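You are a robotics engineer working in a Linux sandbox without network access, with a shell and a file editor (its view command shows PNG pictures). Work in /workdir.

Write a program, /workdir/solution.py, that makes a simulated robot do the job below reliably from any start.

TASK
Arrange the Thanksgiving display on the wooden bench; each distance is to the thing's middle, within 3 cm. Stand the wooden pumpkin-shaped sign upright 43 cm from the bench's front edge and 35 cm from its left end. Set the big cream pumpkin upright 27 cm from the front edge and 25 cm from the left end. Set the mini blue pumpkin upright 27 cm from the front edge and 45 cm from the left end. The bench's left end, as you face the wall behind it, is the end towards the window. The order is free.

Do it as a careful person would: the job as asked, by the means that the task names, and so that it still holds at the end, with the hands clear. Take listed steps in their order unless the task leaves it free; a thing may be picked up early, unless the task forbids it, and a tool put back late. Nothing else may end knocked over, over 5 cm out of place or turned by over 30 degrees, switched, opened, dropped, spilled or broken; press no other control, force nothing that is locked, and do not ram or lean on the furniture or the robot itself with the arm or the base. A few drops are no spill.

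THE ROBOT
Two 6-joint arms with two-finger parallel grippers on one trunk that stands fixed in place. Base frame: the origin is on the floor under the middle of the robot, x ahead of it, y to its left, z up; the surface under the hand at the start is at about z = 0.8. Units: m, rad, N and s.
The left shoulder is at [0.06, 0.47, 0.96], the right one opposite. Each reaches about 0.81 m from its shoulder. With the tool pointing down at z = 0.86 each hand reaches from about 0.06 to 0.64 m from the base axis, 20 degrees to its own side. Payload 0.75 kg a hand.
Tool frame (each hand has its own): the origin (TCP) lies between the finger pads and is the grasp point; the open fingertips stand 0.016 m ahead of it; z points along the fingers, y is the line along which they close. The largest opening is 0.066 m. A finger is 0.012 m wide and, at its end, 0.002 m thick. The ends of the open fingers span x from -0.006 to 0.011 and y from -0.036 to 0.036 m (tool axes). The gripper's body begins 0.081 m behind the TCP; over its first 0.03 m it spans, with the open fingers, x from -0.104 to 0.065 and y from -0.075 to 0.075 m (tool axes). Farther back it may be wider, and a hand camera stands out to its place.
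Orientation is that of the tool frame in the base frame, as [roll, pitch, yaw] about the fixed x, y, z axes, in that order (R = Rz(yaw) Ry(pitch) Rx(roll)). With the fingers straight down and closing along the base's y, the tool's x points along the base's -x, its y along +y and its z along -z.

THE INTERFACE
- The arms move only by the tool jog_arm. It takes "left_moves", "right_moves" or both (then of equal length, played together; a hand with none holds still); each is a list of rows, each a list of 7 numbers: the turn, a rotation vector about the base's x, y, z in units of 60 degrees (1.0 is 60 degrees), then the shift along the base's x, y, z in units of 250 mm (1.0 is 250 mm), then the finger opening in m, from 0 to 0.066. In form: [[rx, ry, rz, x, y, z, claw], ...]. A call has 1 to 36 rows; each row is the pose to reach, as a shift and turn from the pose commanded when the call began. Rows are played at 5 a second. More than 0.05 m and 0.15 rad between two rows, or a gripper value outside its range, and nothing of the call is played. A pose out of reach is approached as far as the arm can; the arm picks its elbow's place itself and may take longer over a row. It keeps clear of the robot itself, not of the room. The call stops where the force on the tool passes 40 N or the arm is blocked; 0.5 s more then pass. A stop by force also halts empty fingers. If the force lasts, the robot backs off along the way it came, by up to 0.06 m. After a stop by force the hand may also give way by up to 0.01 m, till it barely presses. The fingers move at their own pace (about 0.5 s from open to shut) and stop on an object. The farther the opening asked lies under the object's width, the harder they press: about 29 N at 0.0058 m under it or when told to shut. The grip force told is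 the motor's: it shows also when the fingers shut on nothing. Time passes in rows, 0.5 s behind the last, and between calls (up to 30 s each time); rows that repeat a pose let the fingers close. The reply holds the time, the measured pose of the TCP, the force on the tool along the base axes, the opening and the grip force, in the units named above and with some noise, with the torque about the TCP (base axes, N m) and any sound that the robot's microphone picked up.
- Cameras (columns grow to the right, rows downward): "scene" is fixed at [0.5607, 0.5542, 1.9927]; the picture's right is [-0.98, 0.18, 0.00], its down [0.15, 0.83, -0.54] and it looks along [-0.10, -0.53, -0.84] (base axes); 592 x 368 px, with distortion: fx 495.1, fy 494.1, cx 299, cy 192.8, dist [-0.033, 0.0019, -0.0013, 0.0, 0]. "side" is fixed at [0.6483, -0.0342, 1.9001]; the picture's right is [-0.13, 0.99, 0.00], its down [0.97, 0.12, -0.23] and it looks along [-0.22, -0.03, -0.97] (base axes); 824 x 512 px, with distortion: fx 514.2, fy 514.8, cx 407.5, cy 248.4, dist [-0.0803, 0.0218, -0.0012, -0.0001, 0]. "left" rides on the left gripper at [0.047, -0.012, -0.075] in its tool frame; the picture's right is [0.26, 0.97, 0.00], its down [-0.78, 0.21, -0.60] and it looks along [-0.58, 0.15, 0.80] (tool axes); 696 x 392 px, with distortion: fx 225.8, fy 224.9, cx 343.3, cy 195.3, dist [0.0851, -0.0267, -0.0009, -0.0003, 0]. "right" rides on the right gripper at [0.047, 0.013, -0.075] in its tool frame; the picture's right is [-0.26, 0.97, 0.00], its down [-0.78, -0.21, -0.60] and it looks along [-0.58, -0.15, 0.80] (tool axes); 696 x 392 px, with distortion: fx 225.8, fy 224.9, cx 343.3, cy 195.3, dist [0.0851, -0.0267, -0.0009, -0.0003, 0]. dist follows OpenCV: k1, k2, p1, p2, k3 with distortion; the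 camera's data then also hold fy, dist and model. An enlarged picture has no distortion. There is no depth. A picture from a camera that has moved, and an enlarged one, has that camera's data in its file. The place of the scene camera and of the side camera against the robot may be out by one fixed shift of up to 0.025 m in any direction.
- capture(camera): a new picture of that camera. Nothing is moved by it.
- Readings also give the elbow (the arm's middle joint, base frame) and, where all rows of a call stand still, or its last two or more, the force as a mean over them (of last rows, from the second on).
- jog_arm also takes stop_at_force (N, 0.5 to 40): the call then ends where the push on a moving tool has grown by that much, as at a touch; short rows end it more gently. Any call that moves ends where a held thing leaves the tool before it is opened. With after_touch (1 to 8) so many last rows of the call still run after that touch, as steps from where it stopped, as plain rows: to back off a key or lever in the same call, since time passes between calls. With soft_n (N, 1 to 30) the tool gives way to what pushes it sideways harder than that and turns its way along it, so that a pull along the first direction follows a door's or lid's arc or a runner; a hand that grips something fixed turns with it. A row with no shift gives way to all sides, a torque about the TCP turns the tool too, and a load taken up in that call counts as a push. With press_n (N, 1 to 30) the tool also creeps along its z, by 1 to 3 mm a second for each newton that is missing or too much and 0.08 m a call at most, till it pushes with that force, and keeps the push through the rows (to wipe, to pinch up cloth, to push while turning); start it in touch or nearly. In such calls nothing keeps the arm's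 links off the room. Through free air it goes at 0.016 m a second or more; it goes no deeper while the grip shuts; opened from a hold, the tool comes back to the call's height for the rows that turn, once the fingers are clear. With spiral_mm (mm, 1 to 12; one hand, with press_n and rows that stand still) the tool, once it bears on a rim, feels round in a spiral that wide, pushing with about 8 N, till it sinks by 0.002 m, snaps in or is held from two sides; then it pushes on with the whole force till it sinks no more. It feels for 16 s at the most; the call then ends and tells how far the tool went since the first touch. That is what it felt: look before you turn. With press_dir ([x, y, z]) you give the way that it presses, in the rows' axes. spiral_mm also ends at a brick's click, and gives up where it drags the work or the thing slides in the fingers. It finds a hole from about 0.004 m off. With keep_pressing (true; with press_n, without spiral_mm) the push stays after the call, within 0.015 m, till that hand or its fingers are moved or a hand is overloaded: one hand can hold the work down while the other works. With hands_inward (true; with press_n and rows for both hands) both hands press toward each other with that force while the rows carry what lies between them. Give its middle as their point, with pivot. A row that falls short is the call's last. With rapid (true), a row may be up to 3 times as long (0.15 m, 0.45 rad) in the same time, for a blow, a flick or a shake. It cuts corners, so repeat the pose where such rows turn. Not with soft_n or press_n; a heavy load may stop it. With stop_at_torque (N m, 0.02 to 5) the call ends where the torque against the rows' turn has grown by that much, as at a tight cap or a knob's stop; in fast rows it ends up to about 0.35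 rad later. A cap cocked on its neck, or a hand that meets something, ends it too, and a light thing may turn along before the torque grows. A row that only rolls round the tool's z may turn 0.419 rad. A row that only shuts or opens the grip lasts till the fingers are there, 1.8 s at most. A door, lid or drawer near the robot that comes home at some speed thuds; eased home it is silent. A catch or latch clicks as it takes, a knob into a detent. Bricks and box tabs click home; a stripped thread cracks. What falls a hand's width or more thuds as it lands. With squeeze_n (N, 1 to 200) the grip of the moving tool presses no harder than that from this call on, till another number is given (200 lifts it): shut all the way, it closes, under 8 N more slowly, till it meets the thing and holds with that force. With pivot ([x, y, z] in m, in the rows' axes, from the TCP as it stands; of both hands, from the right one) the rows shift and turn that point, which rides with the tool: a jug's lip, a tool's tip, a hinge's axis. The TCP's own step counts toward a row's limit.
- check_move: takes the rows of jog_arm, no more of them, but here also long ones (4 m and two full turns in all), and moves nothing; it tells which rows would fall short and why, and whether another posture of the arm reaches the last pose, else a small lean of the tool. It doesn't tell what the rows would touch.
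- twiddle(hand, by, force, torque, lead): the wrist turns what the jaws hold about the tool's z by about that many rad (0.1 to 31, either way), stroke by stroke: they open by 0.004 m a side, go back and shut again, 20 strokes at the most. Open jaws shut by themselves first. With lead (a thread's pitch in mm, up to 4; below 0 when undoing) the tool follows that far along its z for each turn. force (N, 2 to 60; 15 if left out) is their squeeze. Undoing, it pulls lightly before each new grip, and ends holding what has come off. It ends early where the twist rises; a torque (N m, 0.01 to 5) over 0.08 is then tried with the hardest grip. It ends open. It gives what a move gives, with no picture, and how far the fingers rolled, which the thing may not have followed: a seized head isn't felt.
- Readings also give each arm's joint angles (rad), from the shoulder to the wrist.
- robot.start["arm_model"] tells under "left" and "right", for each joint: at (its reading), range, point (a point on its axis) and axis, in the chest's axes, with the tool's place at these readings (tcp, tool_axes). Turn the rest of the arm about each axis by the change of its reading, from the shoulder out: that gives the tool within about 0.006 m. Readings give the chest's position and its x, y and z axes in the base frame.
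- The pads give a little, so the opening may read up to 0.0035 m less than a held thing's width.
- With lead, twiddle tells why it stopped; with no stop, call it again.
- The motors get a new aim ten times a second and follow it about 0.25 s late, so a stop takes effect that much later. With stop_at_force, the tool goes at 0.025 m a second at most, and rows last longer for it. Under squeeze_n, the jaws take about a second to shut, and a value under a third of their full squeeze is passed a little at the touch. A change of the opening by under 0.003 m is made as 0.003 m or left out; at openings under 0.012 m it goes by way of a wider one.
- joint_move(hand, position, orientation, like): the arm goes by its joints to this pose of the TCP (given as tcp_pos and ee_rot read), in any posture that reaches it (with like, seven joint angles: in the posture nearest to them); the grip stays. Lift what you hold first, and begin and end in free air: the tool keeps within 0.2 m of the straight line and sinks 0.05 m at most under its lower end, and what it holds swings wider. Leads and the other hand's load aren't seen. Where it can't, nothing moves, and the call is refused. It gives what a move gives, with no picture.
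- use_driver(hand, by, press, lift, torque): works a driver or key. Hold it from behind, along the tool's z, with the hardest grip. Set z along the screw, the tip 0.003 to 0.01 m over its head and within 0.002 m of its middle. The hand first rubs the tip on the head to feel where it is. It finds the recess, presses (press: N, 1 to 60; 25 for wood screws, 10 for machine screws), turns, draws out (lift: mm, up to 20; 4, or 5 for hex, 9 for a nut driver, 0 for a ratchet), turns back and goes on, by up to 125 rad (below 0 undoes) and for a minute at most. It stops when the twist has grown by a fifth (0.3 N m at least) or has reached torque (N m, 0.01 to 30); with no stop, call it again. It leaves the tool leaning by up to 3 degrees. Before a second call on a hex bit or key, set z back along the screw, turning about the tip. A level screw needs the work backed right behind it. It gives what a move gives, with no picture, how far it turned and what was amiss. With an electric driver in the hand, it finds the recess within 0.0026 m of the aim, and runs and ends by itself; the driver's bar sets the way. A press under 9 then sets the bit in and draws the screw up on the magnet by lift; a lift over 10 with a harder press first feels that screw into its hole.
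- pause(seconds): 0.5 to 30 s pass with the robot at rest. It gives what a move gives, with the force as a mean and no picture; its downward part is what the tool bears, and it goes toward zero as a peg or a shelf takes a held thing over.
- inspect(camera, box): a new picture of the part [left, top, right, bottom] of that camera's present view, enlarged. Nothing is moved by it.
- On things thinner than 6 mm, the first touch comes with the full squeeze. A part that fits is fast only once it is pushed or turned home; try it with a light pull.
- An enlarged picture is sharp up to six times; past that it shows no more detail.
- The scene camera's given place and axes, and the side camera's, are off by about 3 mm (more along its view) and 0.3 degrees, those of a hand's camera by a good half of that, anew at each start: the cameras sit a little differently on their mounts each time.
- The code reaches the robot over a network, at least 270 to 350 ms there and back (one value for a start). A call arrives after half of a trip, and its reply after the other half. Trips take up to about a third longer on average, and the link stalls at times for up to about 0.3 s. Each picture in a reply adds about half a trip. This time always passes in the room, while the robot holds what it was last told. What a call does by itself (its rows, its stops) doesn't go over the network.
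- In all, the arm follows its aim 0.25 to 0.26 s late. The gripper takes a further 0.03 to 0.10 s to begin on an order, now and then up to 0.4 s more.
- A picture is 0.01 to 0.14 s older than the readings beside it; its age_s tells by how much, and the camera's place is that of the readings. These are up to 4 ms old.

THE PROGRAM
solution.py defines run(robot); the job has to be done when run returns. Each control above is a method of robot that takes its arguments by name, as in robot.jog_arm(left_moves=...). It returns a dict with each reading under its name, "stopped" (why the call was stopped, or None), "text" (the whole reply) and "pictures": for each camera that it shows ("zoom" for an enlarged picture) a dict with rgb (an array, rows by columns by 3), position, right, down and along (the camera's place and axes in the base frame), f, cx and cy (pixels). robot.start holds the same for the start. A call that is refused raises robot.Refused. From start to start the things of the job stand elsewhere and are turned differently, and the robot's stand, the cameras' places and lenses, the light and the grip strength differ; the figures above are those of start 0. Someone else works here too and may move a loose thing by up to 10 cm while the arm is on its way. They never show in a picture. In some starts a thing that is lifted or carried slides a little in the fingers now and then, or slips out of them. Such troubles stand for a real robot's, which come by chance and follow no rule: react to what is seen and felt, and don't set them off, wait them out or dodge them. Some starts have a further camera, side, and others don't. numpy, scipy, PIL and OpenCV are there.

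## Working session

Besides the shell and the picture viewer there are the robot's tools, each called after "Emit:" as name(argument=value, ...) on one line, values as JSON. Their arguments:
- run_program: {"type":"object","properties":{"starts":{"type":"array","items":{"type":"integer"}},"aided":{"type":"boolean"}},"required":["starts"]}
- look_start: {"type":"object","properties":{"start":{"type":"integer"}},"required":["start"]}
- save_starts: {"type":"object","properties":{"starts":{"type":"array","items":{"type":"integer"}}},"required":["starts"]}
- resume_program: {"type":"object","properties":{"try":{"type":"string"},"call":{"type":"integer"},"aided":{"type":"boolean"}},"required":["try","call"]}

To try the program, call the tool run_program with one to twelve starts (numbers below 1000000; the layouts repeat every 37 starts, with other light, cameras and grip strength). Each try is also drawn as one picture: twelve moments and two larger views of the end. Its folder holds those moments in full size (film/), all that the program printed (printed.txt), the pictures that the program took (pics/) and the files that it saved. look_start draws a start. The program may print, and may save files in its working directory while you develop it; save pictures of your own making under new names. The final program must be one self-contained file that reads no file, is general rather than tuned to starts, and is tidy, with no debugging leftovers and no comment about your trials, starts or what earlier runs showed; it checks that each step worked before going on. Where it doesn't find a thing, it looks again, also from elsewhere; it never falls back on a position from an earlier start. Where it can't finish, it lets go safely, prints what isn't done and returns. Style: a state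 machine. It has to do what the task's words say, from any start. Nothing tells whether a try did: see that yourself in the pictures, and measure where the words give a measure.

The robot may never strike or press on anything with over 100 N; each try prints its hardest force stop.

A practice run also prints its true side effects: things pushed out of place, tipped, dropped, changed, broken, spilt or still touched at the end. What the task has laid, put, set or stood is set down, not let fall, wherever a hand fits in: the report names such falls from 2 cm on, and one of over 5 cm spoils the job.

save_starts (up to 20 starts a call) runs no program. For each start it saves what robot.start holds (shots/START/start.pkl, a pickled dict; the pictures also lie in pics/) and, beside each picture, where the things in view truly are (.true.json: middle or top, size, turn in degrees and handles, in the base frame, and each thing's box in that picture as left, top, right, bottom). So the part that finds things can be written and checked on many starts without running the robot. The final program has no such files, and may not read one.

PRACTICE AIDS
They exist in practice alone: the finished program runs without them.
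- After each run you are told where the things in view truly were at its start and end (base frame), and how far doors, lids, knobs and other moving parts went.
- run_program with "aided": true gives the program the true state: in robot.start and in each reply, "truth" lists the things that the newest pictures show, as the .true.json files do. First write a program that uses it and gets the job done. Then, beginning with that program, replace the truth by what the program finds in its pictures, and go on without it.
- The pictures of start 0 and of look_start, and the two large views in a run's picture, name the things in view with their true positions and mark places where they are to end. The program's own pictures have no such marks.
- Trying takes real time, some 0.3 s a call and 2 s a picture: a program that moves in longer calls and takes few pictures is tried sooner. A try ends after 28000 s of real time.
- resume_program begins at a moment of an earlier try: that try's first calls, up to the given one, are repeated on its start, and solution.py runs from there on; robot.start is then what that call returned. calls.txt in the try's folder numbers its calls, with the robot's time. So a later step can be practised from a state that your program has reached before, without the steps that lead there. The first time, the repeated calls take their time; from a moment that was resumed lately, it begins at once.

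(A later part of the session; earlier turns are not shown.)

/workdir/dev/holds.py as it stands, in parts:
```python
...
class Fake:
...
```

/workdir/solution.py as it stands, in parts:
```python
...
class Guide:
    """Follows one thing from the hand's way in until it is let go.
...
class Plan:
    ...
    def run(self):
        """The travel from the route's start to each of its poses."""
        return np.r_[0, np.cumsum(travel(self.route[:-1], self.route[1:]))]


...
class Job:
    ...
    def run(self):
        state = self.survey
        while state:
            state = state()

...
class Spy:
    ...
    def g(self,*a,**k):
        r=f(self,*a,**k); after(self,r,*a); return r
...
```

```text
                                                                                                                                                                                                                                                                                                                                                                                                                                                                                                                                                                                                                                                                                                                                                                                                                                                                                                                                                                                                                                                                                                                                                                                                                                                                                                                                                                                                                                                                                                                                                                                                                                                                                                                                                          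                                                                                                                                                                                                                                                                                                                                                                                                                                                                                                                                                                                                                                                                                                                                                                  
END cream [-5  7] t0 wooden [ -6 -10] t1 mini [0 0] t0 tries [2, 2, 1]

start 3119: the program ran to its end; ended at 616 s after 371 calls; force stops 0; side effects: none; picture: runs/028_start3119/film.png
truly, at the start (base frame, m): wooden pumpkin sign middle [0.66, -0.34, 0.922], turned 0.0 degrees; decorating bench middle [0.666, -0.64, 0.4], turned 0.0 degrees; cream pumpkin middle [0.352, -0.163, 0.856], turned 15.0 degrees; mini pumpkin middle [0.384, -0.319, 0.83], turned 149.0 degrees; tall foam gourd middle [0.35, -1.0, 0.869], turned 0.0 degrees; middle bench drawer middle [0.407, -0.64, 0.669], slid to 0.0 (shut 0.0, open 0.36); tall foam gourd middle [0.35, -1.151, 0.869], turned 0.0 degrees
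truly, at the end (base frame, m): wooden pumpkin sign middle [0.637, 0.014, 0.922], turned 16.0 degrees; decorating bench middle [0.666, -0.64, 0.4], turned 0.0 degrees; cream pumpkin middle [0.47, 0.119, 0.856], turned 19.0 degrees; mini pumpkin middle [0.469, -0.082, 0.83], turned 155.0 degrees
truly, parts that move: middle bench drawer slides from 0 (shut) to 360 (open) mm: 0 at the start, 0 to 0 on the way, 0 at the end; lantern door turns from 0 (shut) to 120 (open) degrees: 0 at the start, 0 to 0 on the way, 0 at the end
                                                                                                                                                                                                                                                                                                                                                                                                                                                                                                                                                                                                                                                                                                                                                                                                                                                                                                                                                                                                                                                                                                                                                                                                                                                                                                                                                                                                                                                                                                                                                                                                                                                                                                                                                                                                                                                                                                                                         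                                                                                                                                                                                                                                                                                                                                                                                                                                                                                                                                                                                   
END cream [ 0 -1] t0 wooden [ 7 -6] t1 mini [-1 -2] t0 tries [3, 2, 1]

start 3120: the program ran to its end; ended at 680 s after 409 calls; force stops 0; side effects: none; picture: runs/028_start3120/film.png
truly, at the start (base frame, m): wooden pumpkin sign middle [0.644, -0.207, 0.922], turned 0.0 degrees; decorating bench middle [0.666, -0.64, 0.4], turned 0.0 degrees; cream pumpkin middle [0.309, -0.005, 0.856], turned -51.0 degrees; mini pumpkin middle [0.315, -0.17, 0.83], turned -82.0 degrees; tall foam gourd middle [0.35, -1.0, 0.869], turned 0.0 degrees; tall foam gourd middle [0.35, -1.151, 0.869], turned 0.0 degrees; fabric maple leaf middle [0.515, -1.063, 0.8], its own corners [[0.556, -1.049, 0.8], [0.478, -1.039, 0.8], [0.469, -1.083, 0.8], [0.554, -1.094, 0.8]], 100% lying open
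truly, at the end (base frame, m): wooden pumpkin sign middle [0.627, 0.015, 0.922], turned 12.0 degrees; decorating bench middle [0.666, -0.64, 0.4], turned 0.0 degrees; cream pumpkin middle [0.469, 0.125, 0.856], turned -7.0 degrees; mini pumpkin middle [0.472, -0.078, 0.83], turned -81.0 degrees
truly, parts that move: lantern door turns from 0 (shut) to 120 (open) degrees: 0 at the start, 0 to 0 on the way, 0 at the end
                                                                                                                                                                                                                                                                                                                                                                                                                                                                                                                                                                                                                                                                                                                                                                                                                                                                                                                                                                                                                                                                                                                                                                                                                                                                                                                                                                                                                                                                                                                                                                                                                                                                                                                                                                                                                                                                                                                                                                                                                                                    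                                                                                                                                                                                                                                                                                                                                                                                                                                                                          
END cream [-1  5] t0 wooden [-3 -5] t1 mini [2 2] t0 tries [1, 5, 1]

start 3121: the program ran to its end; ended at 509 s after 334 calls; force stops 1, the hardest at 40 N; side effects: none; picture: runs/028_start3121/film.png
truly, at the start (base frame, m): wooden pumpkin sign middle [0.607, -0.316, 0.922], turned 0.0 degrees; decorating bench middle [0.666, -0.64, 0.4], turned 0.0 degrees; cream pumpkin middle [0.346, -0.139, 0.856], turned 12.0 degrees; mini pumpkin middle [0.334, -0.276, 0.83], turned 101.0 degrees; tall foam gourd middle [0.35, -1.0, 0.869], turned 0.0 degrees; left bench drawer middle [0.407, -0.027, 0.669], slid to 0.0 (shut 0.0, open 0.36); middle bench drawer middle [0.407, -0.64, 0.669], slid to 0.0 (shut 0.0, open 0.36); tall foam gourd middle [0.35, -1.151, 0.869], turned 0.0 degrees
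truly, at the end (base frame, m): wooden pumpkin sign middle [0.629, 0.009, 0.922], turned 13.0 degrees; decorating bench middle [0.666, -0.64, 0.4], turned 0.0 degrees; cream pumpkin middle [0.47, 0.124, 0.856], turned 7.0 degrees; mini pumpkin middle [0.471, -0.077, 0.83], turned 106.0 degrees
truly, parts that move: left bench drawer slides from 0 (shut) to 360 (open) mm: 0 at the start, 0 to 0 on the way, 0 at the end; middle bench drawer slides from 0 (shut) to 360 (open) mm: 0 at the start, 0 to 0 on the way, 0 at the end; lantern door turns from 0 (shut) to 120 (open) degrees: 0 at the start, 0 to 0 on the way, 0 at the end
                                                                                                                                                                                                                                                                                                                                                                                                                                                                                                                                                                                                                                                                                                                                                                                                                                                                                                                                                                                                                                                                                                                                                                                                                                                                                                                                                                                                                                                                                                                                                                                                                                                                                                                                                                                                                                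                                                                                                                                                                                                                                                                                                                                                                                                                                                                                                                                                                                                                                                                                              
END cream [0 4] t0 wooden [ -1 -11] t1 mini [1 3] t0 tries [1, 2, 1]

start 3122: the program ran to its end; ended at 421 s after 257 calls; force stops 0; side effects: none; picture: runs/028_start3122/film.png
truly, at the start (base frame, m): wooden pumpkin sign middle [0.587, -0.065, 0.922], turned 0.0 degrees; decorating bench middle [0.666, -0.59, 0.4], turned 0.0 degrees; cream pumpkin middle [0.359, 0.141, 0.856], turned 107.0 degrees; mini pumpkin middle [0.35, -0.075, 0.83], turned -5.0 degrees; tall foam gourd middle [0.35, -0.95, 0.869], turned 0.0 degrees; fabric maple leaf middle [0.515, -1.013, 0.8], its own corners [[0.556, -0.999, 0.8], [0.478, -0.989, 0.8], [0.469, -1.033, 0.8], [0.554, -1.044, 0.8]], 100% lying open; tall foam gourd middle [0.35, -1.101, 0.869], turned 0.0 degrees
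truly, at the end (base frame, m): wooden pumpkin sign middle [0.634, 0.074, 0.922], turned 13.0 degrees; decorating bench middle [0.666, -0.59, 0.4], turned 0.0 degrees; cream pumpkin middle [0.465, 0.172, 0.856], turned 89.0 degrees; mini pumpkin middle [0.47, -0.03, 0.83], turned 6.0 degrees
truly, parts that move: middle bench drawer slides from 0 (shut) to 360 (open) mm: 0 at the start, 0 to 0 on the way, 0 at the end
                                                                                                                                                                                                                                                                                                                                                                                                                                                                                                                                                                                                                                                                                                                                                                                                                                                                                                                                                                                                                                                                                                                                                                                                                                                                                                                                                                                                                                                                                                                                                                                                                                                                                                                                                                                                                                                                                                                                                                                                                                                     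                                                                                                                                                                                                                                                                                                                                                                                                                                                                           
END cream [-5  2] t0 wooden [4 4] t1 mini [0 0] t0 tries [1, 2, 1]

start 3123: the program ran to its end; ended at 424 s after 278 calls; force stops 0; side effects: none; picture: runs/028_start3123/film.png
truly, at the start (base frame, m): wooden pumpkin sign middle [0.553, -0.364, 0.922], turned 0.0 degrees; decorating bench middle [0.666, -0.69, 0.4], turned 0.0 degrees; cream pumpkin middle [0.329, -0.153, 0.856], turned -159.0 degrees; mini pumpkin middle [0.33, -0.364, 0.83], turned -147.0 degrees; tall foam gourd middle [0.35, -1.05, 0.869], turned 0.0 degrees; left bench drawer middle [0.407, -0.077, 0.669], slid to 0.0 (shut 0.0, open 0.36)
truly, at the end (base frame, m): wooden pumpkin sign middle [0.633, -0.031, 0.922], turned 64.0 degrees; decorating bench middle [0.666, -0.69, 0.4], turned 0.0 degrees; cream pumpkin middle [0.469, 0.063, 0.856], turned 157.0 degrees; mini pumpkin middle [0.468, -0.13, 0.83], turned -152.0 degrees
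truly, parts that move: left bench drawer slides from 0 (shut) to 360 (open) mm: 0 at the start, 0 to 0 on the way, 0 at the end; middle bench drawer slides from 0 (shut) to 360 (open) mm: 0 at the start, 0 to 0 on the way, 0 at the end
                                                                                                                                                                                                                                                                                                                                                                                                                                                                                                                                                                                                                                                                                                                                                                                                                                                                                                                                                                                                                                                                                                                                                                                                                                                                                                                                                                                                                                                                                                                                                                                                                                                                                                                                                                                                                                                                                                                                                                                                                                                                                                                                                                                                                                                   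                                                                                                                                                                                                                                                                         
END cream [-1 -7] t0 wooden [ 3 -1] t1 mini [-2  0] t0 tries [1, 1, 1]
```

```bash
cd /workdir; cp -r src keep/src_028; python3 dev/sum.py 028 | cut -c1-170
```

```text
028_start3112 ['END cream [-2 -2] t0 wooden [ 1 -5] t1 mini [0 2] t0 tries [2, 1, 1]'] ['474s']
    cream right RELAY 72 az -200>-250 rel 180 D 0.486 yaw -70 w9 F15  z 11..15 dz -1..1 tilt 1/0 sup 0.54 0.41 slid 5 n7 
    cream left fin 54 az -61>-51 rel 0 D 0.491 yaw -51 w12 F16  z 15..21 dz -6..-3 tilt 1/0 sup 0.53 0.52 slid 2 n7 
    wooden right fin 26 az -42>18 rel -42 D 0.554 yaw 60 w22 F19  z 12..18 dz -5..2 tilt 2/1 sup 0.41 0.48 slid 5 n25 
    mini right fin 63 az 70>60 rel 70 D 0.450 yaw -10 w57 F14  z 12..17 dz -3..0 tilt 1/0 sup 0.45 0.49 slid 2 n8 
028_start3113 ['END cream [-1  0] t0 wooden [ -3 -13] t1 mini [-2 -3] t0 tries [4, 2, 1]'] ['726s']
    cream right fin 45 az -3>47 rel 180 D 0.533 yaw -133 w4 F9  z 6..17 dz -1..1 tilt 12/11 sup 0.48 0.55 slid 13 n3  INSECURE
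    cream right fin 45 az 7>47 rel -180 D 0.533 yaw -133  F7   ENDS@approach MOVED
    cream right RELAY 72 az 14>-11 rel -180 D 0.500 yaw 169 w9 F9  z 12..17 dz -4..-1 tilt 7/6 sup 0.48 0.51 slid 7 n7 
    cream left fin 54 az -14>-24 rel 170 D 0.520 yaw 166 w7 F15  z 14..19 dz -4..-1 tilt 3/3 sup 0.58 0.56 slid 6 n7 
    wooden right fin 32 az -33>32 rel -33 D 0.560 yaw 65 w22 F13  z 3..16 dz 1..5 tilt 5/2 sup 0.45 0.52 slid 14 n11  LEVEL MOVED INSECURE
    wooden right fin 26 az -34>16 rel -54 D 0.551 yaw 70 w22 F19  z 3..13 dz 2..5 tilt 4/3 sup 0.36 0.49 slid 6 n29  MOVED
    mini right fin 72 az 50>45 rel 50 D 0.472 yaw -5 w57 F9  z 12..16 dz -1..0 tilt 1/0 sup 0.57 0.46 slid 2 n8 
028_start3114 ['END cream [ 0 -9] t0 wooden [ 1 -4] t1 mini [ 1 -2] t0 tries [1, 2, 2]'] ['496s']
    cream left fin 63 az -52>-47 rel -180 D 0.487 yaw 133 w7 F12  z 15..15 dz -2..0 tilt 7/6 sup 0.49 0.47 slid 8 n7 
    wooden right RELAY 38 az 22>22 rel 21 D 0.479 yaw 0 w22 F15  z 10..16 dz 0..3 tilt 2/2 sup 0.55 0.57 slid 4 n14 
    wooden left fin 26 az -43>-23 rel -42 D 0.538 yaw 19 w22 F17  z 11..19 dz -5..2 tilt 6/1 sup 0.29 0.39 slid 4 n16 
    mini right fin 54 az -0>20 rel 0 D 0.503 yaw 20  F8   ENDS@approach MOVED
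    mini right fin 54 az 70>75 rel 70 D 0.504 yaw 5 w54 F10  z 8..17 dz -1..0 tilt 1/0 sup 0.51 0.13 slid 2 n8 
028_start3115 ['END cream [-2  1] t0 wooden [ 5 -3] t1 mini [0 3] t0 tries [2, 1, 1]'] ['461s']
    cream right RELAY 63 az -246>-246 rel 0 D 0.446 yaw 114 w12 F13  z 11..15 dz -1..0 tilt 1/0 sup 0.53 0.49 slid 2 n4 
    cream left fin 54 az -66>-61 rel -180 D 0.520 yaw 119 w12 F18  z 9..16 dz -1..1 tilt 1/0 sup 0.49 0.56 slid 2 n7 
    wooden right fin 32 az -33>32 rel -33 D 0.557 yaw 65 w22 F30  z 10..15 dz -1..3 tilt 2/2 sup 0.41 0.30 slid 4 n25 
    mini right fin 72 az 60>50 rel 60 D 0.470 yaw -10 w57 F13  z 11..16 dz 0..3 tilt 1/1 sup 0.58 0.36 slid 1 n8 
028_start3116 ['END cream [0 1] t0 wooden [-1 -2] t1 mini [ 2 -1] t0 tries [1, 2, 1]'] ['446s']
    cream left fin 63 az -95>-85 rel -180 D 0.491 yaw 95 w12 F16  z 14..17 dz -3..0 tilt 1/0 sup 0.34 0.48 slid 2 n7 
    wooden right RELAY 44 az 9>24 rel 8 D 0.464 yaw 16 w22 F12  z 12..17 dz -3..0 tilt 2/0 sup 0.44 0.58 slid 1 n12 
    wooden left fin 20 az -25>-25 rel -40 D 0.556 yaw 15 w22 F15  z 12..19 dz -5..0 tilt 3/0 sup 0.43 0.47 slid 7 n15 
    mini right fin 63 az -10>0 rel -10 D 0.502 yaw 10 w56 F13  z 13..16 dz -2..0 tilt 1/1 sup 0.63 0.00 slid 2 n7 
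028_start3117 ['END cream [-5 -5] t0 wooden [-4 -2] t1 mini [-6  0] t0 tries [1, 1, 2]'] ['361s']
    cream left fin 63 az -13>-28 rel 0 D 0.516 yaw -28 w12 F15  z 13..17 dz 0..3 tilt 2/1 sup 0.53 0.31 slid 2 n5 
    wooden right fin 32 az 19>44 rel 20 D 0.566 yaw 25 w22 F20  z 14..18 dz -2..0 tilt 2/1 sup 0.43 0.59 slid 5 n11 
    mini right fin 54 az -10>5 rel -10 D 0.438 yaw 15  F6   ENDS@approach MOVED
    mini right fin 63 az -250>-250 rel 110 D 0.508 yaw 0 w58 F11  z 12..17 dz -2..0 tilt 1/1 sup 0.50 0.53 slid 1 n6 
028_start3118 ['END cream [-5  7] t0 wooden [ -6 -10] t1 mini [0 0] t0 tries [2, 2, 1]'] ['475s']
    cream left fin 63 az -48>-43 rel 0 D 0.467 yaw -43  F10   ENDS@align MOVED AHEADFAIL
    cream left fin 54 az -44>-54 rel 0 D 0.484 yaw -54 w12 F15  z 2..14 dz 2..4 tilt 5/2 sup 0.52 0.60 slid 5 n7 
    wooden right RELAY 38 az 21>21 rel 21 D 0.481 yaw -1 w22 F13  z 11..16 dz -1..0 tilt 1/0 sup 0.41 0.29 slid 1 n10 
    wooden left fin 26 az -45>-30 rel -42 D 0.559 yaw 13 w22 F21  z 15..19 dz -4..-1 tilt 3/2 sup 0.50 0.33 slid 3 n13 
    mini right fin 63 az -0>-0 rel 0 D 0.504 yaw -0 w58 F14  z 12..16 dz -1..0 tilt 1/0 sup 0.66 0.00 slid 1 n6 
028_start3119 ['END cream [ 0 -1] t0 wooden [ 7 -6] t1 mini [-1 -2] t0 tries [3, 2, 1]'] ['615s']
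    cream right RELAY 63 az -256>-241 rel -0 D 0.487 yaw 119  F10   ENDS@align MOVED AHEADFAIL
    cream left fin 54 az -75>-70 rel -180 D 0.509 yaw 110 w4 F13  z 4..5 dz -1..-1 tilt 10/9 sup 0.47 0.56 slid 2 n2 
    cream left fin 54 az -71>-66 rel -170 D 0.506 yaw 104 w12 F15  z 15..17 dz -2..-1 tilt 3/1 sup 0.52 0.52 slid 3 n6 
    wooden right RELAY 38 az 21>36 rel 21 D 0.486 yaw 15 w22 F16  z 12..20 dz -4..1 tilt 1/1 sup 0.45 0.52 slid 2 n21 
    wooden left fin 20 az -26>-26 rel -40 D 0.555 yaw 14 w22 F18  z 12..17 dz -2..1 tilt 2/2 sup 0.45 0.48 slid 2 n12 
    mini right fin 72 az -10>-5 rel -10 D 0.525 yaw 5 w57 F19  z 12..15 dz 0..1 tilt 0/0 sup 0.64 0.00 slid 1 n7 
028_start3120 ['END cream [-1  5] t0 wooden [-3 -5] t1 mini [2 2] t0 tries [1, 5, 1]'] ['679s']
    cream left fin 54 az -133>-98 rel -170 D 0.530 yaw 72 w12 F15  z 14..16 dz -3..0 tilt 2/1 sup 0.37 0.53 slid 1 n7 
    wooden right RELAY 38 az 22>37 rel 21 D 0.524 yaw 15 w22 F21  z 13..18 dz -3..1 tilt 3/2 sup 0.42 0.50 slid 5 n16 
    wooden left fin 20 az -26>-26 rel -40 D 0.557 yaw 14 w19 F15  z 3..15 dz -0..7 tilt 3/0 sup 0.43 0.46 slid 6 n8  LEVEL
    wooden left fin 20 az -27>-27 rel -40 D 0.557 yaw 14 w15 F19  z 4..4 dz 2..2 tilt 2/2 sup 0.54 0.48 slid 4 n1  ENDS@get_clear SLIP
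    wooden left fin 26 az -68>-58 rel -76 D 0.562 yaw 17 w15 F10   ENDS@take
    wooden left fin 26 az -35>-30 rel -42 D 0.567 yaw 12 w22 F18  z 10..13 dz 0..4 tilt 3/1 sup 0.44 0.49 slid 9 n10 
    mini right fin 63 az -0>-0 rel 0 D 0.506 yaw -0 w56 F14  z 12..15 dz -1..1 tilt 1/1 sup 0.65 0.00 slid 3 n6 
028_start3121 ['END cream [0 4] t0 wooden [ -1 -11] t1 mini [1 3] t0 tries [1, 2, 1]'] ['507s']
    cream left fin 45 az -79>-84 rel -180 D 0.534 yaw 96 w12 F21  z 7..14 dz 2..3 tilt 2/2 sup 0.43 0.57 slid 2 n7 
    wooden right RELAY 44 az 8>23 rel 8 D 0.487 yaw 15 w22 F19  z 1..16 dz -1..4 tilt 2/1 sup 0.39 0.52 slid 1 n21  MOVED
    wooden left fin 20 az -28>-28 rel -40 D 0.552 yaw 12 w22 F20  z 2..24 dz -1..2 tilt 2/1 sup 0.50 0.38 slid 6 n17  FORCE
    mini right fin 63 az -10>-5 rel -10 D 0.517 yaw 5 w56 F10  z 10..15 dz 0..1 tilt 1/1 sup 0.62 0.33 slid 1 n7 
028_start3122 ['END cream [-5  2] t0 wooden [4 4] t1 mini [0 0] t0 tries [1, 2, 1]'] ['420s']
    cream left fin 63 az 14>-1 rel -180 D 0.448 yaw 179 w12 F11  z 13..18 dz -2..0 tilt 1/0 sup 0.54 0.51 slid 3 n5 
    wooden right RELAY 26 az 31>31 rel 31 D 0.534 yaw -0 w22 F17  z 13..18 dz 0..1 tilt 2/1 sup 0.39 0.60 slid 2 n6 
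    wooden left fin 26 az -31>-16 rel -31 D 0.545 yaw 14 w22 F28  z 1..17 dz -1..9 tilt 1/0 sup 0.56 0.39 slid 3 n16  MOVED
    mini right fin 54 az 20>30 rel 20 D 0.502 yaw 10 w58 F9  z 14..15 dz -3..0 tilt 1/0 sup 0.58 0.60 slid 1 n5 
028_start3123 ['END cream [-1 -7] t0 wooden [ 3 -1] t1 mini [-2  0] t0 tries [1, 1, 1]'] ['423s']
    cream right fin 45 az -254>61 rel 170 D 0.533 yaw -109 w4 F14  z 5..16 dz 0..6 tilt 10/8 sup 0.49 0.48 slid 8 n13 
    wooden right fin 32 az -33>32 rel -33 D 0.561 yaw 65 w22 F25  z 10..20 dz -7..0 tilt 2/1 sup 0.46 0.40 slid 4 n24 
    mini right fin 72 az 60>55 rel 60 D 0.476 yaw -5 w57 F14  z 10..16 dz 0..2 tilt 1/0 sup 0.59 0.47 slid 2 n7 
```

View /workdir/runs/028_start3113/film.png

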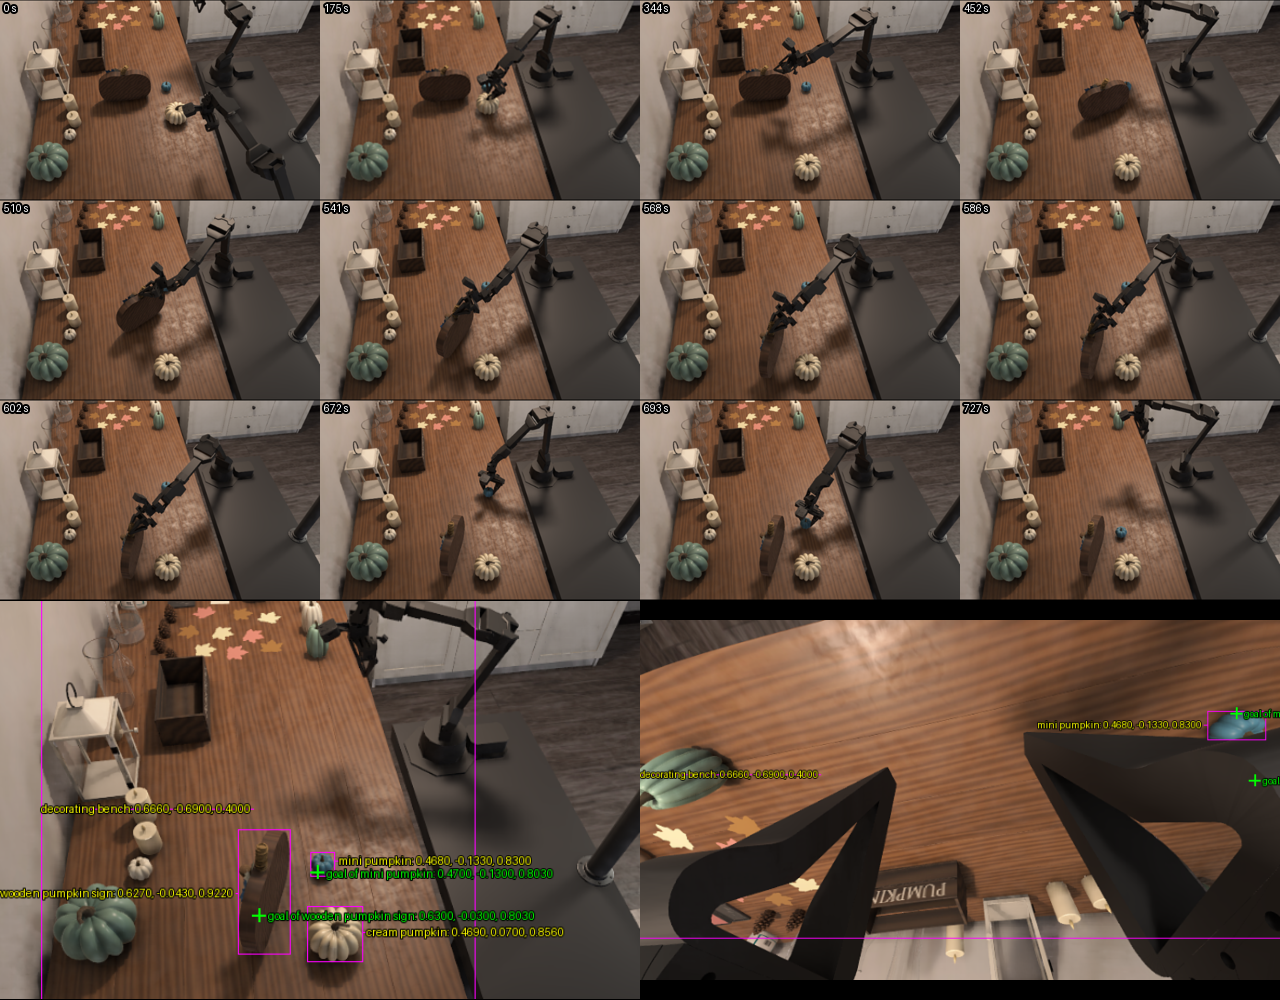

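```bash
cd /workdir && for r in 3113 3121 3122; do echo "=== $r"; grep -v '^\s*$' runs/028_start$r/printed.txt | awk '/^PLAN wooden/{on=1} /^PLAN mini/{on=0} on' | grep -B7 -A1 "look True" | cut -c1-200; done
```

```text
=== 3113
268 431s set_down R [ 0.509 -0.301  1.027] w21.6 F13 Fz11   
269 432s set_down R [ 0.507 -0.303  1.028] w21.6 F2 Fz-2    [wooden [ 0.534 -0.309  0.926] y20 t3]
270 436s release R [ 0.506 -0.305  1.025] w55.6 F3 Fz-2    [wooden [ 0.538 -0.309  0.922] y20 t1]
271 440s withdraw R [ 0.419 -0.294  1.048] w55.6 F3 Fz-2   
272 442s rise R [ 0.418 -0.294  1.099] w55.6 F7 Fz-4   
273 447s park R [ 0.363 -0.544  1.101] w55.6 F8 Fz-8   
274 452s park R [ 0.299 -0.557  1.102] w55.6 F2 Fz-1   
     look True c  [-5  5  0] yaw 14 | w  [-5  6  0] yaw 0 | m  [-6  4  0] yaw 80
     study wooden sign 0.35 est-true [-5  6  0] yaw 0 z -0/0 tilt 0/1
--
     load 0.41 0.57 E [ 0 11  6] [-7.7  2.1 -0. ] est-true [-4  5  5] yaw 1 z 8/3 tilt 2/3 grip [-11   2 221] slid 2 
411 604s set_down R [ 0.607 -0.038  1.023] w22.0 F19 Fz9   
412 606s set_down R [ 0.61  -0.049  1.022] w21.6 F19 Fz-4    [wooden [ 0.626 -0.044  0.923] y70 t1]
413 610s release R [ 0.612 -0.05   1.026] w56.4 F12 Fz-2   
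414 614s withdraw R [ 0.542 -0.09   1.074] w56.4 F6 Fz1   
415 616s rise R [ 0.542 -0.09   1.096] w56.4 F10 Fz-5   
416 623s park R [ 0.3   -0.557  1.106] w56.4 F3 Fz-2   
     look True c  [-5  5  0] yaw 14 | w  [-6  4  0] yaw 0 | m  [-6  4  0] yaw 80
     study mini pumpkin 0.82 est-true [-6  4  0] yaw 80 z 0/0 tilt 0/0
=== 3121
     load 0.42 0.61 E [12  7  9] [-1.9  6.8 -1.3] est-true [7 1 4] yaw 1 z 5/1 tilt 2/1 grip [ -9   1 222] slid 1 
177 259s set_down R [ 0.432 -0.059  1.017] w21.7 F18 Fz13    [wooden [ 0.446 -0.064  0.922] y13 t0]
178 261s set_down R [ 0.423 -0.058  1.018] w21.7 F19 Fz-8    [wooden [ 0.438 -0.064  0.923] y13 t0]
179 265s release R [ 0.424 -0.059  1.018] w56.0 F3 Fz-0    [wooden [ 0.438 -0.068  0.922] y13 t1]
180 270s withdraw R [ 0.363 -0.076  1.094] w56.0 F5 Fz2   
181 272s rise R [ 0.362 -0.076  1.098] w56.0 F5 Fz1   
182 279s park R [ 0.298 -0.558  1.104] w56.0 F3 Fz-0   
     look True c  [9 1 0] yaw -1 | w  [6 5 0] yaw -1 | m  [7 2 0] yaw -131
     study wooden sign 0.41 est-true [6 5 0] yaw -1 z 0/0 tilt 0/1
=== 3122
     load 0.59 0.43 E [6 0 6] [ 1.   0.  -0.3] est-true [9 7 9] yaw 1 z 9/0 tilt 1/0 grip [ -9  -4 225] slid 3 
204 314s set_down L [0.62  0.081 1.027] w21.8 F20 Fz13   
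205 315s set_down L [0.625 0.094 1.028] w21.8 F28 Fz-9    [wooden [0.633 0.08  0.925] y14 t1]
206 318s release L [0.626 0.093 1.034] w56.1 F4 Fz-1    [wooden [0.634 0.074 0.922] y13 t1]
207 322s withdraw L [0.549 0.103 1.083] w56.1 F3 Fz-0   
208 325s rise L [0.549 0.103 1.101] w56.1 F14 Fz3   
209 332s park L [0.299 0.558 1.105] w56.1 F11 Fz-7   
     look True c  [9 7 0] yaw -0 | w  [8 7 0] yaw 1 | m  [10  7  0] yaw -25
     study mini pumpkin 0.78 est-true [10  7  0] yaw -25 z 0/0 tilt 0/0
```

```bash
cd /workdir && grep -v '^\s*$' runs/028_start3120/printed.txt | awk '/^PLAN wooden sign left/{on=1} /^PLAN mini/{on=0} on' | grep -v -E "approach|park|rise" | cut -c1-210 | sed -n '10,75p'
```

```text
186 301s lift L [ 0.472 -0.021  1.041] w21.9 F8 Fz-6    [wooden [ 0.495 -0.014  0.933] y8 t2]
     load 0.55 0.51 E [21 18 -4] [-3.7  6.5  4. ] est-true [ 7 -4  1] yaw 1 z 12/11 tilt 3/2 grip [-11   2 224] slid 2 
190 306s carry L [ 0.47  -0.02   1.041] w21.9 F8 Fz-5    [wooden [ 0.496 -0.009  0.931] y14 t0]
     load 0.57 0.52 E [19 19 -4] [-3.5  7.2  3.6] est-true [ 7 -4  4] yaw 1 z 13/9 tilt 1/0 grip [-14   4 225] slid 5 
194 310s carry L [ 0.493 -0.014  1.042] w21.9 F9 Fz-6    [wooden [ 0.522 -0.002  0.932] y13 t1]
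     load 0.56 0.52 E [18 18 -4] [-3.9  7.   4.1] est-true [ 7 -5  3] yaw 1 z 14/11 tilt 0/2 grip [-16   2 224] slid 5 
198 314s carry L [ 0.514 -0.011  1.042] w21.9 F6 Fz-6    [wooden [0.544 0.    0.933] y14 t2]
     load 0.61 0.52 E [18 19 -5] [-3.8  6.8  3.6] est-true [ 7 -5  1] yaw 1 z 13/12 tilt 0/2 grip [-14   5 224] slid 5 
202 318s carry L [ 0.537 -0.004  1.044] w21.9 F7 Fz-6    [wooden [0.566 0.007 0.936] y13 t2]
     load 0.43 0.46 E [23 15  0] [-2.8  5.6  2.4] est-true [9 1 7] yaw 5 z 21/14 tilt 3/2 grip [-11   0 224] slid 1 
206 323s carry L [ 0.542 -0.003  1.03 ] w21.9 F10 Fz-10    [wooden [0.57  0.003 0.924] y10 t3]
     load 0.57 0.53 E [19 19 -2] [-3.6  7.3  3.9] est-true [ 8 -5  2] yaw 1 z 5/3 tilt 3/3 grip [-17   3 224] slid 6 
210 328s carry L [ 0.537 -0.007  1.044] w21.9 F15 Fz-4    [wooden [0.568 0.004 0.937] y13 t2]
     load 0.58 0.54 E [15 18 -3] [-3.8  6.3  3.8] est-true [ 6 -4  3] yaw 1 z 17/15 tilt 1/2 grip [-17   2 224] slid 5 
214 332s carry L [0.564 0.    1.044] w18.9 F12 Fz-5    [wooden [0.577 0.01  0.931] y13 t6]
     find 0.53 E [15 18 -3] [-3.7  6.   4. ] est-true [ 7 -4  4] yaw 1 z 12/8 tilt 6/6 lean [-6.1 -1.8] grip [-14  -3 229]
218 338s level L [ 0.541 -0.01   1.037] w18.6 F8 Fz-6    [wooden [0.566 0.006 0.922] y13 t0]
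     find 0.58 E [15 19 -7] [-3.8  5.6  4.7] est-true [ 8 -4  1] yaw 1 z 1/0 tilt 1/0 lean [-0.9  0.4] grip [-17  -2 229]
222 344s set_down L [ 0.541 -0.012  1.037] w18.6 F6 Fz-2   
     load 0.54 0.56 E [16 18 -8] [-3.4  5.7  5.3] est-true [ 8 -4  0] yaw 2 z -0/0 tilt 1/0 grip [-16  -2 229] slid 1 
226 347s set_down L [ 0.541 -0.012  1.037] w18.6 F11 Fz0   
227 350s release L [ 0.54  -0.011  1.036] w55.6 F11 Fz-2    [wooden [0.567 0.002 0.922] y13 t1]
228 354s withdraw L [0.456 0.015 1.061] w55.6 F2 Fz-2   
     look False c  [ 8 -5  0] yaw -12 | w  [ 8 -3  0] yaw 1 | m  [ 7 -5  0] yaw 52
     study wooden sign 0.41 est-true [ 7 -2  0] yaw 1 z 0/0 tilt 0/1
PLAN wooden sign left final=True pitch 20 az -27>-27 rel -40 D 0.557 to [0.633 0.028] yaw 14
     ahead True 0.40 E [20 15 -6] [-2.9  3.8  4.1] est-true [ 7 -3  0] yaw 0 z 0/0 tilt 0/1 off [ -6.5 -21.5  76.7]
245 390s align L [0.499 0.015 1.043] w55.6 F4 Fz-3   
     ahead True 0.48 E [22 18 -6] [-4.3  4.7  4.6] est-true [ 7 -3  0] yaw 0 z 0/0 tilt 0/1 off [-1.5 -5.5 48.4]
247 393s align L [0.516 0.001 1.037] w55.6 F2 Fz-2   
     ahead True 0.49 E [20 19 -4] [-5.1  5.1  4.7] est-true [ 7 -3  0] yaw 0 z 0/0 tilt 0/1 off [ 2.1  0.3 29.2]
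249 397s align L [ 0.544 -0.009  1.028] w55.6 F9 Fz0   
     ahead True 0.58 E [19 20 -4] [-5.7  4.8  4.5] est-true [ 7 -3  0] yaw 0 z 0/0 tilt 0/1 off [ 0.9 -2.1  0.3]
251 401s take L [ 0.544 -0.008  1.025] w20.0 F7 Fz0    [wooden [0.565 0.006 0.922] y7 t1]
252 403s lift L [ 0.543 -0.007  1.032] w19.2 F19 Fz-7    [wooden [0.56  0.006 0.927] y6 t2]
     load 0.54 0.48 E [15 22 -2] [-3.3  6.4  2.2] est-true [ 7 -4  1] yaw 0 z 6/4 tilt 3/2 grip [-12   3 224] slid 4 
256 408s carry L [ 0.541 -0.01   1.05 ] w15.1 F5 Fz1 stopped in row 6 (left hand): the held thing left the tool; the commanded pose is now the    [wooden [0.556 0.008 0.923] y7 t1]
     find 0.54 E [14 20 -2] [-3.6  6.1  2.7] est-true [ 8 -3  4] yaw 0 z 5/1 tilt 2/1 lean [-0.5 -2.1] grip [ -8 -12 243]
260 413s get_clear L [ 0.541 -0.011  1.05 ] w27.3 F5 Fz1    [wooden [0.557 0.004 0.922] y7 t1]
261 416s get_clear L [ 0.54  -0.009  1.092] w27.3 F9 Fz-2   
262 419s release L [ 0.54  -0.009  1.092] w55.9 F4 Fz-1   
263 423s withdraw L [0.459 0.022 1.126] w55.9 F2 Fz-1   
     look False c  [ 8 -5  0] yaw -12 | w  [ 8 -5  0] yaw 0 | m  [ 7 -5  0] yaw 52
     study wooden sign 0.41 est-true [ 7 -3  0] yaw 0 z 0/0 tilt 0/1
PLAN wooden sign left final=True pitch 26 az -68>-58 rel -76 D 0.562 to [0.632 0.027] yaw 17
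     ahead True 0.28 E [33 -5 -4] [-0.9 -1.7  0. ] est-true [ 6 -4  0] yaw -1 z 0/0 tilt 0/1 off [ -5.6 -24.9  68.9]
279 457s align L [0.499 0.054 1.052] w55.9 F2 Fz-2   
     ahead True 0.29 E [35 -4 -7] [-0.7 -2.2  0.3] est-true [ 6 -4  0] yaw -1 z 0/0 tilt 0/1 off [-2.5 -3.2 48.3]
281 460s align L [0.505 0.034 1.041] w55.9 F2 Fz-0   
     ahead True 0.30 E [ 36  -3 -10] [-0.5 -3.9  0.4] est-true [ 6 -4  0] yaw -1 z 0/0 tilt 0/1 off [-3.8  1.1 24.1]
283 463s align L [0.517 0.014 1.033] w55.9 F6 Fz-2   
     ahead True 0.32 E [35 -2 -9] [-0.3 -3.9  0.9] est-true [ 6 -4  0] yaw -1 z 0/0 tilt 0/1 off [ 1.4 -0.   1.4]
285 467s take L [0.516 0.013 1.034] w15.4 F2 Fz1    [wooden [ 0.561 -0.001  0.921] y7 t3]
286 470s release L [0.517 0.013 1.035] w55.6 F3 Fz-1    [wooden [0.561 0.002 0.922] y7 t1]
287 475s withdraw L [0.48  0.083 1.085] w55.6 F10 Fz3   
     look False c  [ 8 -5  0] yaw -12 | w  [ 8 -4  0] yaw -0 | m  [ 7 -5  0] yaw 52
     study wooden sign 0.41 est-true [ 7 -3  0] yaw 0 z 0/0 tilt 0/1
PLAN wooden sign left final=True pitch 26 az -35>-30 rel -42 D 0.567 to [0.633 0.028] yaw 12
     ahead True 0.39 E [20 11 -5] [-2.9  3.   3.2] est-true [ 7 -4  0] yaw -1 z 0/0 tilt 0/1 off [ -5.2 -19.3  78.3]
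303 508s align L [0.5   0.022 1.048] w55.6 F2 Fz-2   
     ahead True 0.51 E [21 13 -5] [-3.7  3.5  3.7] est-true [ 7 -4  0] yaw -1 z 0/0 tilt 0/1 off [-1.1 -3.5 48.2]
305 511s align L [0.517 0.009 1.039] w55.6 F5 Fz-0   
     ahead True 0.43 E [22 13 -5] [-3.7  3.2  3.7] est-true [ 7 -4  0] yaw -1 z 0/0 tilt 0/1 off [ 0.8 -1.1 24.5]
307 514s align L [ 0.533 -0.003  1.026] w55.6 F7 Fz-3   
     ahead True 0.51 E [21 15 -4] [-4.5  3.2  3.6] est-true [ 7 -4  0] yaw -1 z 0/0 tilt 0/1 off [-2.   0.   2.6]
309 517s take L [ 0.536 -0.005  1.028] w55.6 F4 Fz-1   
```

```bash
cd /workdir/dev && ls; cat t17.py; cat holds.py
```

```text
build.sh
camerr.py
col.py
col2.py
dist.py
dist2.py
e1.py
e2.py
e3.py
e4.py
exp_grip.py
fing.py
fitshape.py
fitstem.py
geo.py
holds.py
kin.py
lagfit.py
lib.py
mkset.py
mot.py
oracle.py
plantest.py
probe.py
rect.py
replay.py
sag.py
sag2.py
sag3.py
set.pkl
shape.pkl
sheet.py
slides.py
stops.py
sum.py
sysid.py
t1.py
t10.py
t11.py
t12.py
t13.py
t14.py
t15.py
t16.py
t17.py
t18.py
t19.py
t2.py
t20.py
t21.py
t3.py
t4.py
t5.py
t6.py
t7.py
t8.py
t9.py
trace.py
v.sh
from t16 import *
import lib
# draws the fits of one hold: t17.py RUN hold looks...
h=pickle.load(open(f'/workdir/runs/{sys.argv[1]}/holds.pkl','rb'))[int(sys.argv[2])]
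F=[]; _f=lib.fit
def fit2(views,*a,**k):
    r=_f(views,*a,**k); F.append((views,r)); return r
lib.fit=fit2
_V=View.__init__
def vi(s,p,m): _V(s,p,m); s.rgb=p['rgb']
View.__init__=vi
rows=[]
for i,(g,ok,t,old,n) in enumerate(replay(h)):
    if str(i) in sys.argv[3:]:
        for vs,o in F:
            p=o[0].body.pose; print(i,len(vs),f'{support(o):.2f}',np.degrees(p.axes[2,:2]),(p.outer(np.array([[0,-.013,.122]]))[0]-t['centre'])*1e3)
        print(t); row=[]
        for k in (0,1):
            c=[f for f in F if (f[0][0].size[0]==696)==(k==0)]; vs,o=max(c,key=lambda f:support(f[1]))
            for v in vs: row.append(draw(v,o,g.load.outer(np.array([[0,0,.12 if k else .2]]))[0],.18 if k else .07,size=500,gain=2))
        rows.append(np.hstack(row))
    F.clear()
cv2.imwrite('/workdir/pics/z.png',np.vstack(rows))
# replays aided runs with their own code, and saves the state at the start of every hold:  holds.py PREFIX...
import sys,glob,pickle,os,io,contextlib,numpy as np
class Out(Exception): pass
class Fake:
    class Refused(Exception): pass
    def __init__(s,d):
        s.start,J=pickle.load(open(d+'/jogs.pkl','rb')); s.J={j['n']:j for j in J}
        s.L={l['n']:l for l in pickle.load(open(d+'/log.pkl','rb'))}; s.n=0
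        import json,cv2
        s.start['pictures']={}
        for f in glob.glob(d+'/pics/000_*.json'):
            c=f.split('000_')[-1][:-5]
            if '.' in c: continue
            p=json.load(open(f)); p=p.get('camera_data',p); p['rgb']=cv2.imread(f[:-4]+'png')[...,::-1].copy(); s.start['pictures'][c]=p
    def jog_arm(s,**k):
        s.n+=1
        if s.n not in s.J: raise Out
        return s.J[s.n]['r']
    def capture(s,camera):
        s.n+=1
        if s.n not in s.L or s.L[s.n]['cam']!=camera: raise Out
        return {'pictures':{camera:s.L[s.n]['pic']}}
    def inspect(s,camera,box):
        s.n+=1
        if s.n not in s.L: raise Out
        return {'pictures':{'zoom':s.L[s.n]['pic']}}
P=lambda p:(p.place.copy(),p.axes.copy())
for d in sorted(sum([glob.glob(f'/workdir/runs/{p}*') for p in sys.argv[1:]],[])):
    if os.path.exists(d+'/holds.pkl'): continue
    src=open(d+'/solution.py').read(); no_side='NO_SIDE=True' in src
    import types; M=types.ModuleType('m'); sys.modules['m']=M; exec(src.split('# ---- development tracing')[0],M.__dict__)
    R=Fake(d)
    if no_side: R.start['pictures'].pop('side')
    holds=[]; old=M.Guide.look_at_load
    def new(g):
        if not hasattr(g,'rec'):
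            g.rec=dict(name=g.thing.name,side=g.arm.side,shift=g.shift.copy(),twist=g.twist.copy(),grip=P(g.grip),wood=dict(g.eyes.wood),pose=P(g.thing.pose),
               mounts={c:(P(m.prior),m.error.copy()) for c,m in g.eyes.mounts.items()},things={t.name:P(t.pose) for t in g.eyes.things if t.pose},looks=[],bench=P(g.eyes.bench)); holds.append(g.rec)
        n=R.n; r=old(g); g.rec['looks'].append(dict(entries=[R.L[i] for i in range(n+1,R.n+1)],load=P(g.load),ok=r)); return r
    M.Guide.look_at_load=new
    try: M.run(R); end='full'
    except Out: end='diverged'
    import cv2
    for h in holds:
        for l in h['looks']:
            for e in l['entries']: e['pic']={**e['pic'],'rgb':cv2.imencode('.png',e['pic']['rgb'])[1]}
    pickle.dump(holds,open(d+'/holds.pkl','wb')); print(d,end,R.n,[(h['name'][0],len(h['looks'])) for h in holds],flush=True)
```

```bash
cd /workdir/dev && cat > aheads.py <<'EOF'
# replays aided runs with their own code, and saves every approach's look_ahead inputs:  aheads.py PREFIX...
import sys,glob,pickle,os,types,numpy as np,cv2
exec(open('holds.py').read().split("P=lambda")[0])
P=lambda p:(p.place.copy(),p.axes.copy())
for d in sorted(sum([glob.glob(f'/workdir/runs/{p}*') for p in sys.argv[1:]],[])):
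    if os.path.exists(d+'/aheads.pkl') or not os.path.exists(d+'/log.pkl'): continue
    src=open(d+'/solution.py').read(); no_side='NO_SIDE=True' in src
    M=types.ModuleType('m'); sys.modules['m']=M; exec(src.split('# ---- development tracing')[0],M.__dict__)
    R=Fake(d)
    if no_side: R.start['pictures'].pop('side')
    out=[]; old=M.Guide.look_ahead; oldl=M.Guide.look_at_load
    def new(g):
        if not hasattr(g,'rec'):
            g.rec=dict(name=g.thing.name,side=g.arm.side,grip=P(g.grip),wood=dict(g.eyes.wood),pose=P(g.thing.pose),
               mounts={c:(P(m.prior),m.error.copy()) for c,m in g.eyes.mounts.items()},things={t.name:P(t.pose) for t in g.eyes.things if t.pose},looks=[],bench=P(g.eyes.bench),loads=[]); out.append(g.rec)
        n=R.n; r=old(g); g.rec['looks'].append(dict(entry=R.L[n+1],tool=P(g.tool),pose=P(g.thing.pose),ok=r)); return r
    def newl(g):
        n=R.n; r=oldl(g)
        if len(g.rec['loads'])<1: g.rec['loads'].append(dict(entry=R.L[n+1],grip=P(g.grip),taken=P(g.taken),ok=r))
        return r
    M.Guide.look_ahead=new; M.Guide.look_at_load=newl
    try: M.run(R); end='full'
    except Out: end='diverged'
    for h in out:
        for l in h['looks']+h['loads']:
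            e=l['entry']; e['pic']={**e['pic'],'rgb':cv2.imencode('.png',e['pic']['rgb'])[1]}
    pickle.dump(out,open(d+'/aheads.pkl','wb')); print(d,end,R.n,[(h['name'][0],len(h['looks'])) for h in out],flush=True)
EOF
(time python3 aheads.py 028_start3120 028_start3112 028_start3113 028_start3114 028_start3115 028_start3116 > /tmp/a.txt 2>&1 & python3 aheads.py 028_start3117 028_start3118 028_start3119 028_start3121 028_start3122 028_start3123 > /tmp/b.txt 2>&1; wait); cat /tmp/a.txt /tmp/b.txt; cat t16.py
```

```text
/workdir/runs/028_start3112 full 317 [('c', 4), ('c', 4), ('w', 4), ('m', 4)]
/workdir/runs/028_start3113 full 474 [('c', 4), ('c', 4), ('c', 4), ('w', 4), ('w', 4), ('m', 4)]
/workdir/runs/028_start3114 full 316 [('c', 4), ('w', 4), ('w', 4), ('m', 4)]
/workdir/runs/028_start3115 full 301 [('c', 4), ('c', 4), ('w', 4), ('m', 4)]
/workdir/runs/028_start3116 full 292 [('c', 4), ('w', 4), ('w', 4), ('m', 4)]
/workdir/runs/028_start3120 full 409 [('c', 4), ('w', 4), ('w', 4), ('w', 4), ('w', 4), ('w', 4), ('m', 4)]
/workdir/runs/028_start3117 full 199 [('c', 4), ('w', 4), ('m', 4)]
/workdir/runs/028_start3118 full 286 [('c', 2), ('c', 4), ('w', 4), ('w', 4), ('m', 4)]
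/workdir/runs/028_start3119 full 371 [('c', 2), ('c', 4), ('c', 4), ('w', 4), ('w', 4), ('m', 4)]
/workdir/runs/028_start3121 full 334 [('c', 4), ('w', 4), ('w', 4), ('m', 4)]
/workdir/runs/028_start3122 full 257 [('c', 4), ('w', 4), ('w', 4), ('m', 4)]
/workdir/runs/028_start3123 full 278 [('c', 4), ('w', 4), ('m', 4)]
from lib import *
# replays holds through Guide.look_at_load:  t16.py KEY v|q PREFIX...
class L2:
    def picture(s,cam): p=s.pics[cam]; return {**p,'rgb':cv2.imdecode(p['rgb'],1)}
def replay(h,no_side=False):
    link=L2(); link.reading=h['looks'][0]['entries'][0]['last']; arms={s:Arm(link,s) for s in('left','right')}
    eyes=Eyes.__new__(Eyes); eyes.link=link; eyes.arms=list(arms.values()); eyes.wood=dict(h['wood']); eyes.mounts={}
    for c,(p,e) in h['mounts'].items():
        if no_side and c=='side': continue
        eyes.mounts[c]=Unknown(Pose(*p),.012,.3); eyes.mounts[c].error[:]=e
    eyes.things=[Thing(n,SHAPES[n],Pose(*p)) for n,p in h['things'].items()]; th=[t for t in eyes.things if t.name==h['name']][0]
    g=Guide(eyes,arms[h['side']],th,Pose(*h['grip'])); g.shift,g.twist=h['shift'],h['twist']
    for l in h['looks']:
        E=l['entries']; link.reading=E[0]['last']; link.pics={e['cam']:e['pic'] for e in E}
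        ok=g.look_at_load()
        if not l['ok']: g.taken=g.grip
        yield g,ok,E[-1]['truth'][h['name'].split()[0]],Pose(*l['load']),E[0]['n']
if __name__=='__main__':
  key=sys.argv[1]; C={'wooden':[0,-.013,.122],'cream':[0,0,.056],'mini':[0,0,.03]}[key]; Z=.8+C[2]; A=[]; t0=time.time()
  for d in sorted(sum([glob.glob(f'/workdir/runs/{p}*/holds.pkl') for p in sys.argv[3:]],[])):
    for h in pickle.load(open(d,'rb')):
        if not h['name'].startswith(key): continue
        first=None; line=''
        for g,ok,t,old,n in replay(h):
            e=[(p.outer(np.array([C]))[0]-t['centre'])*1e3 for p in(g.load,old)]
            if first is None: first=e[1]*[1,1,0]
            A.append([len(h['mounts'])]+[v for p,x in zip((g.load,old),e) for v in(np.linalg.norm((x-first)[:2]),x[2],np.degrees(p.tilt)-t['tilt'])])
            line+=f" {np.degrees(g.load.tilt):.0f}({np.degrees(old.tilt):.0f})/{t['tilt']}{'' if ok else '!'}"
        if sys.argv[2]=='v': print(d.split('/')[-2],h['side'][0],line)
  A=np.array(A); np.set_printoptions(precision=2)
  for k in (1,2):
    B=A[A[:,0]==k,1:]
    if len(B): print(k,len(B),'rms new xy,z,tilt | old',np.sqrt((B**2).mean(0)),'max',np.abs(B).max(0))
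  print(f'{(time.time()-t0)/len(A):.2f}s')
real	4m47.106s
user	4m39.886s
sys	0m3.435s
```

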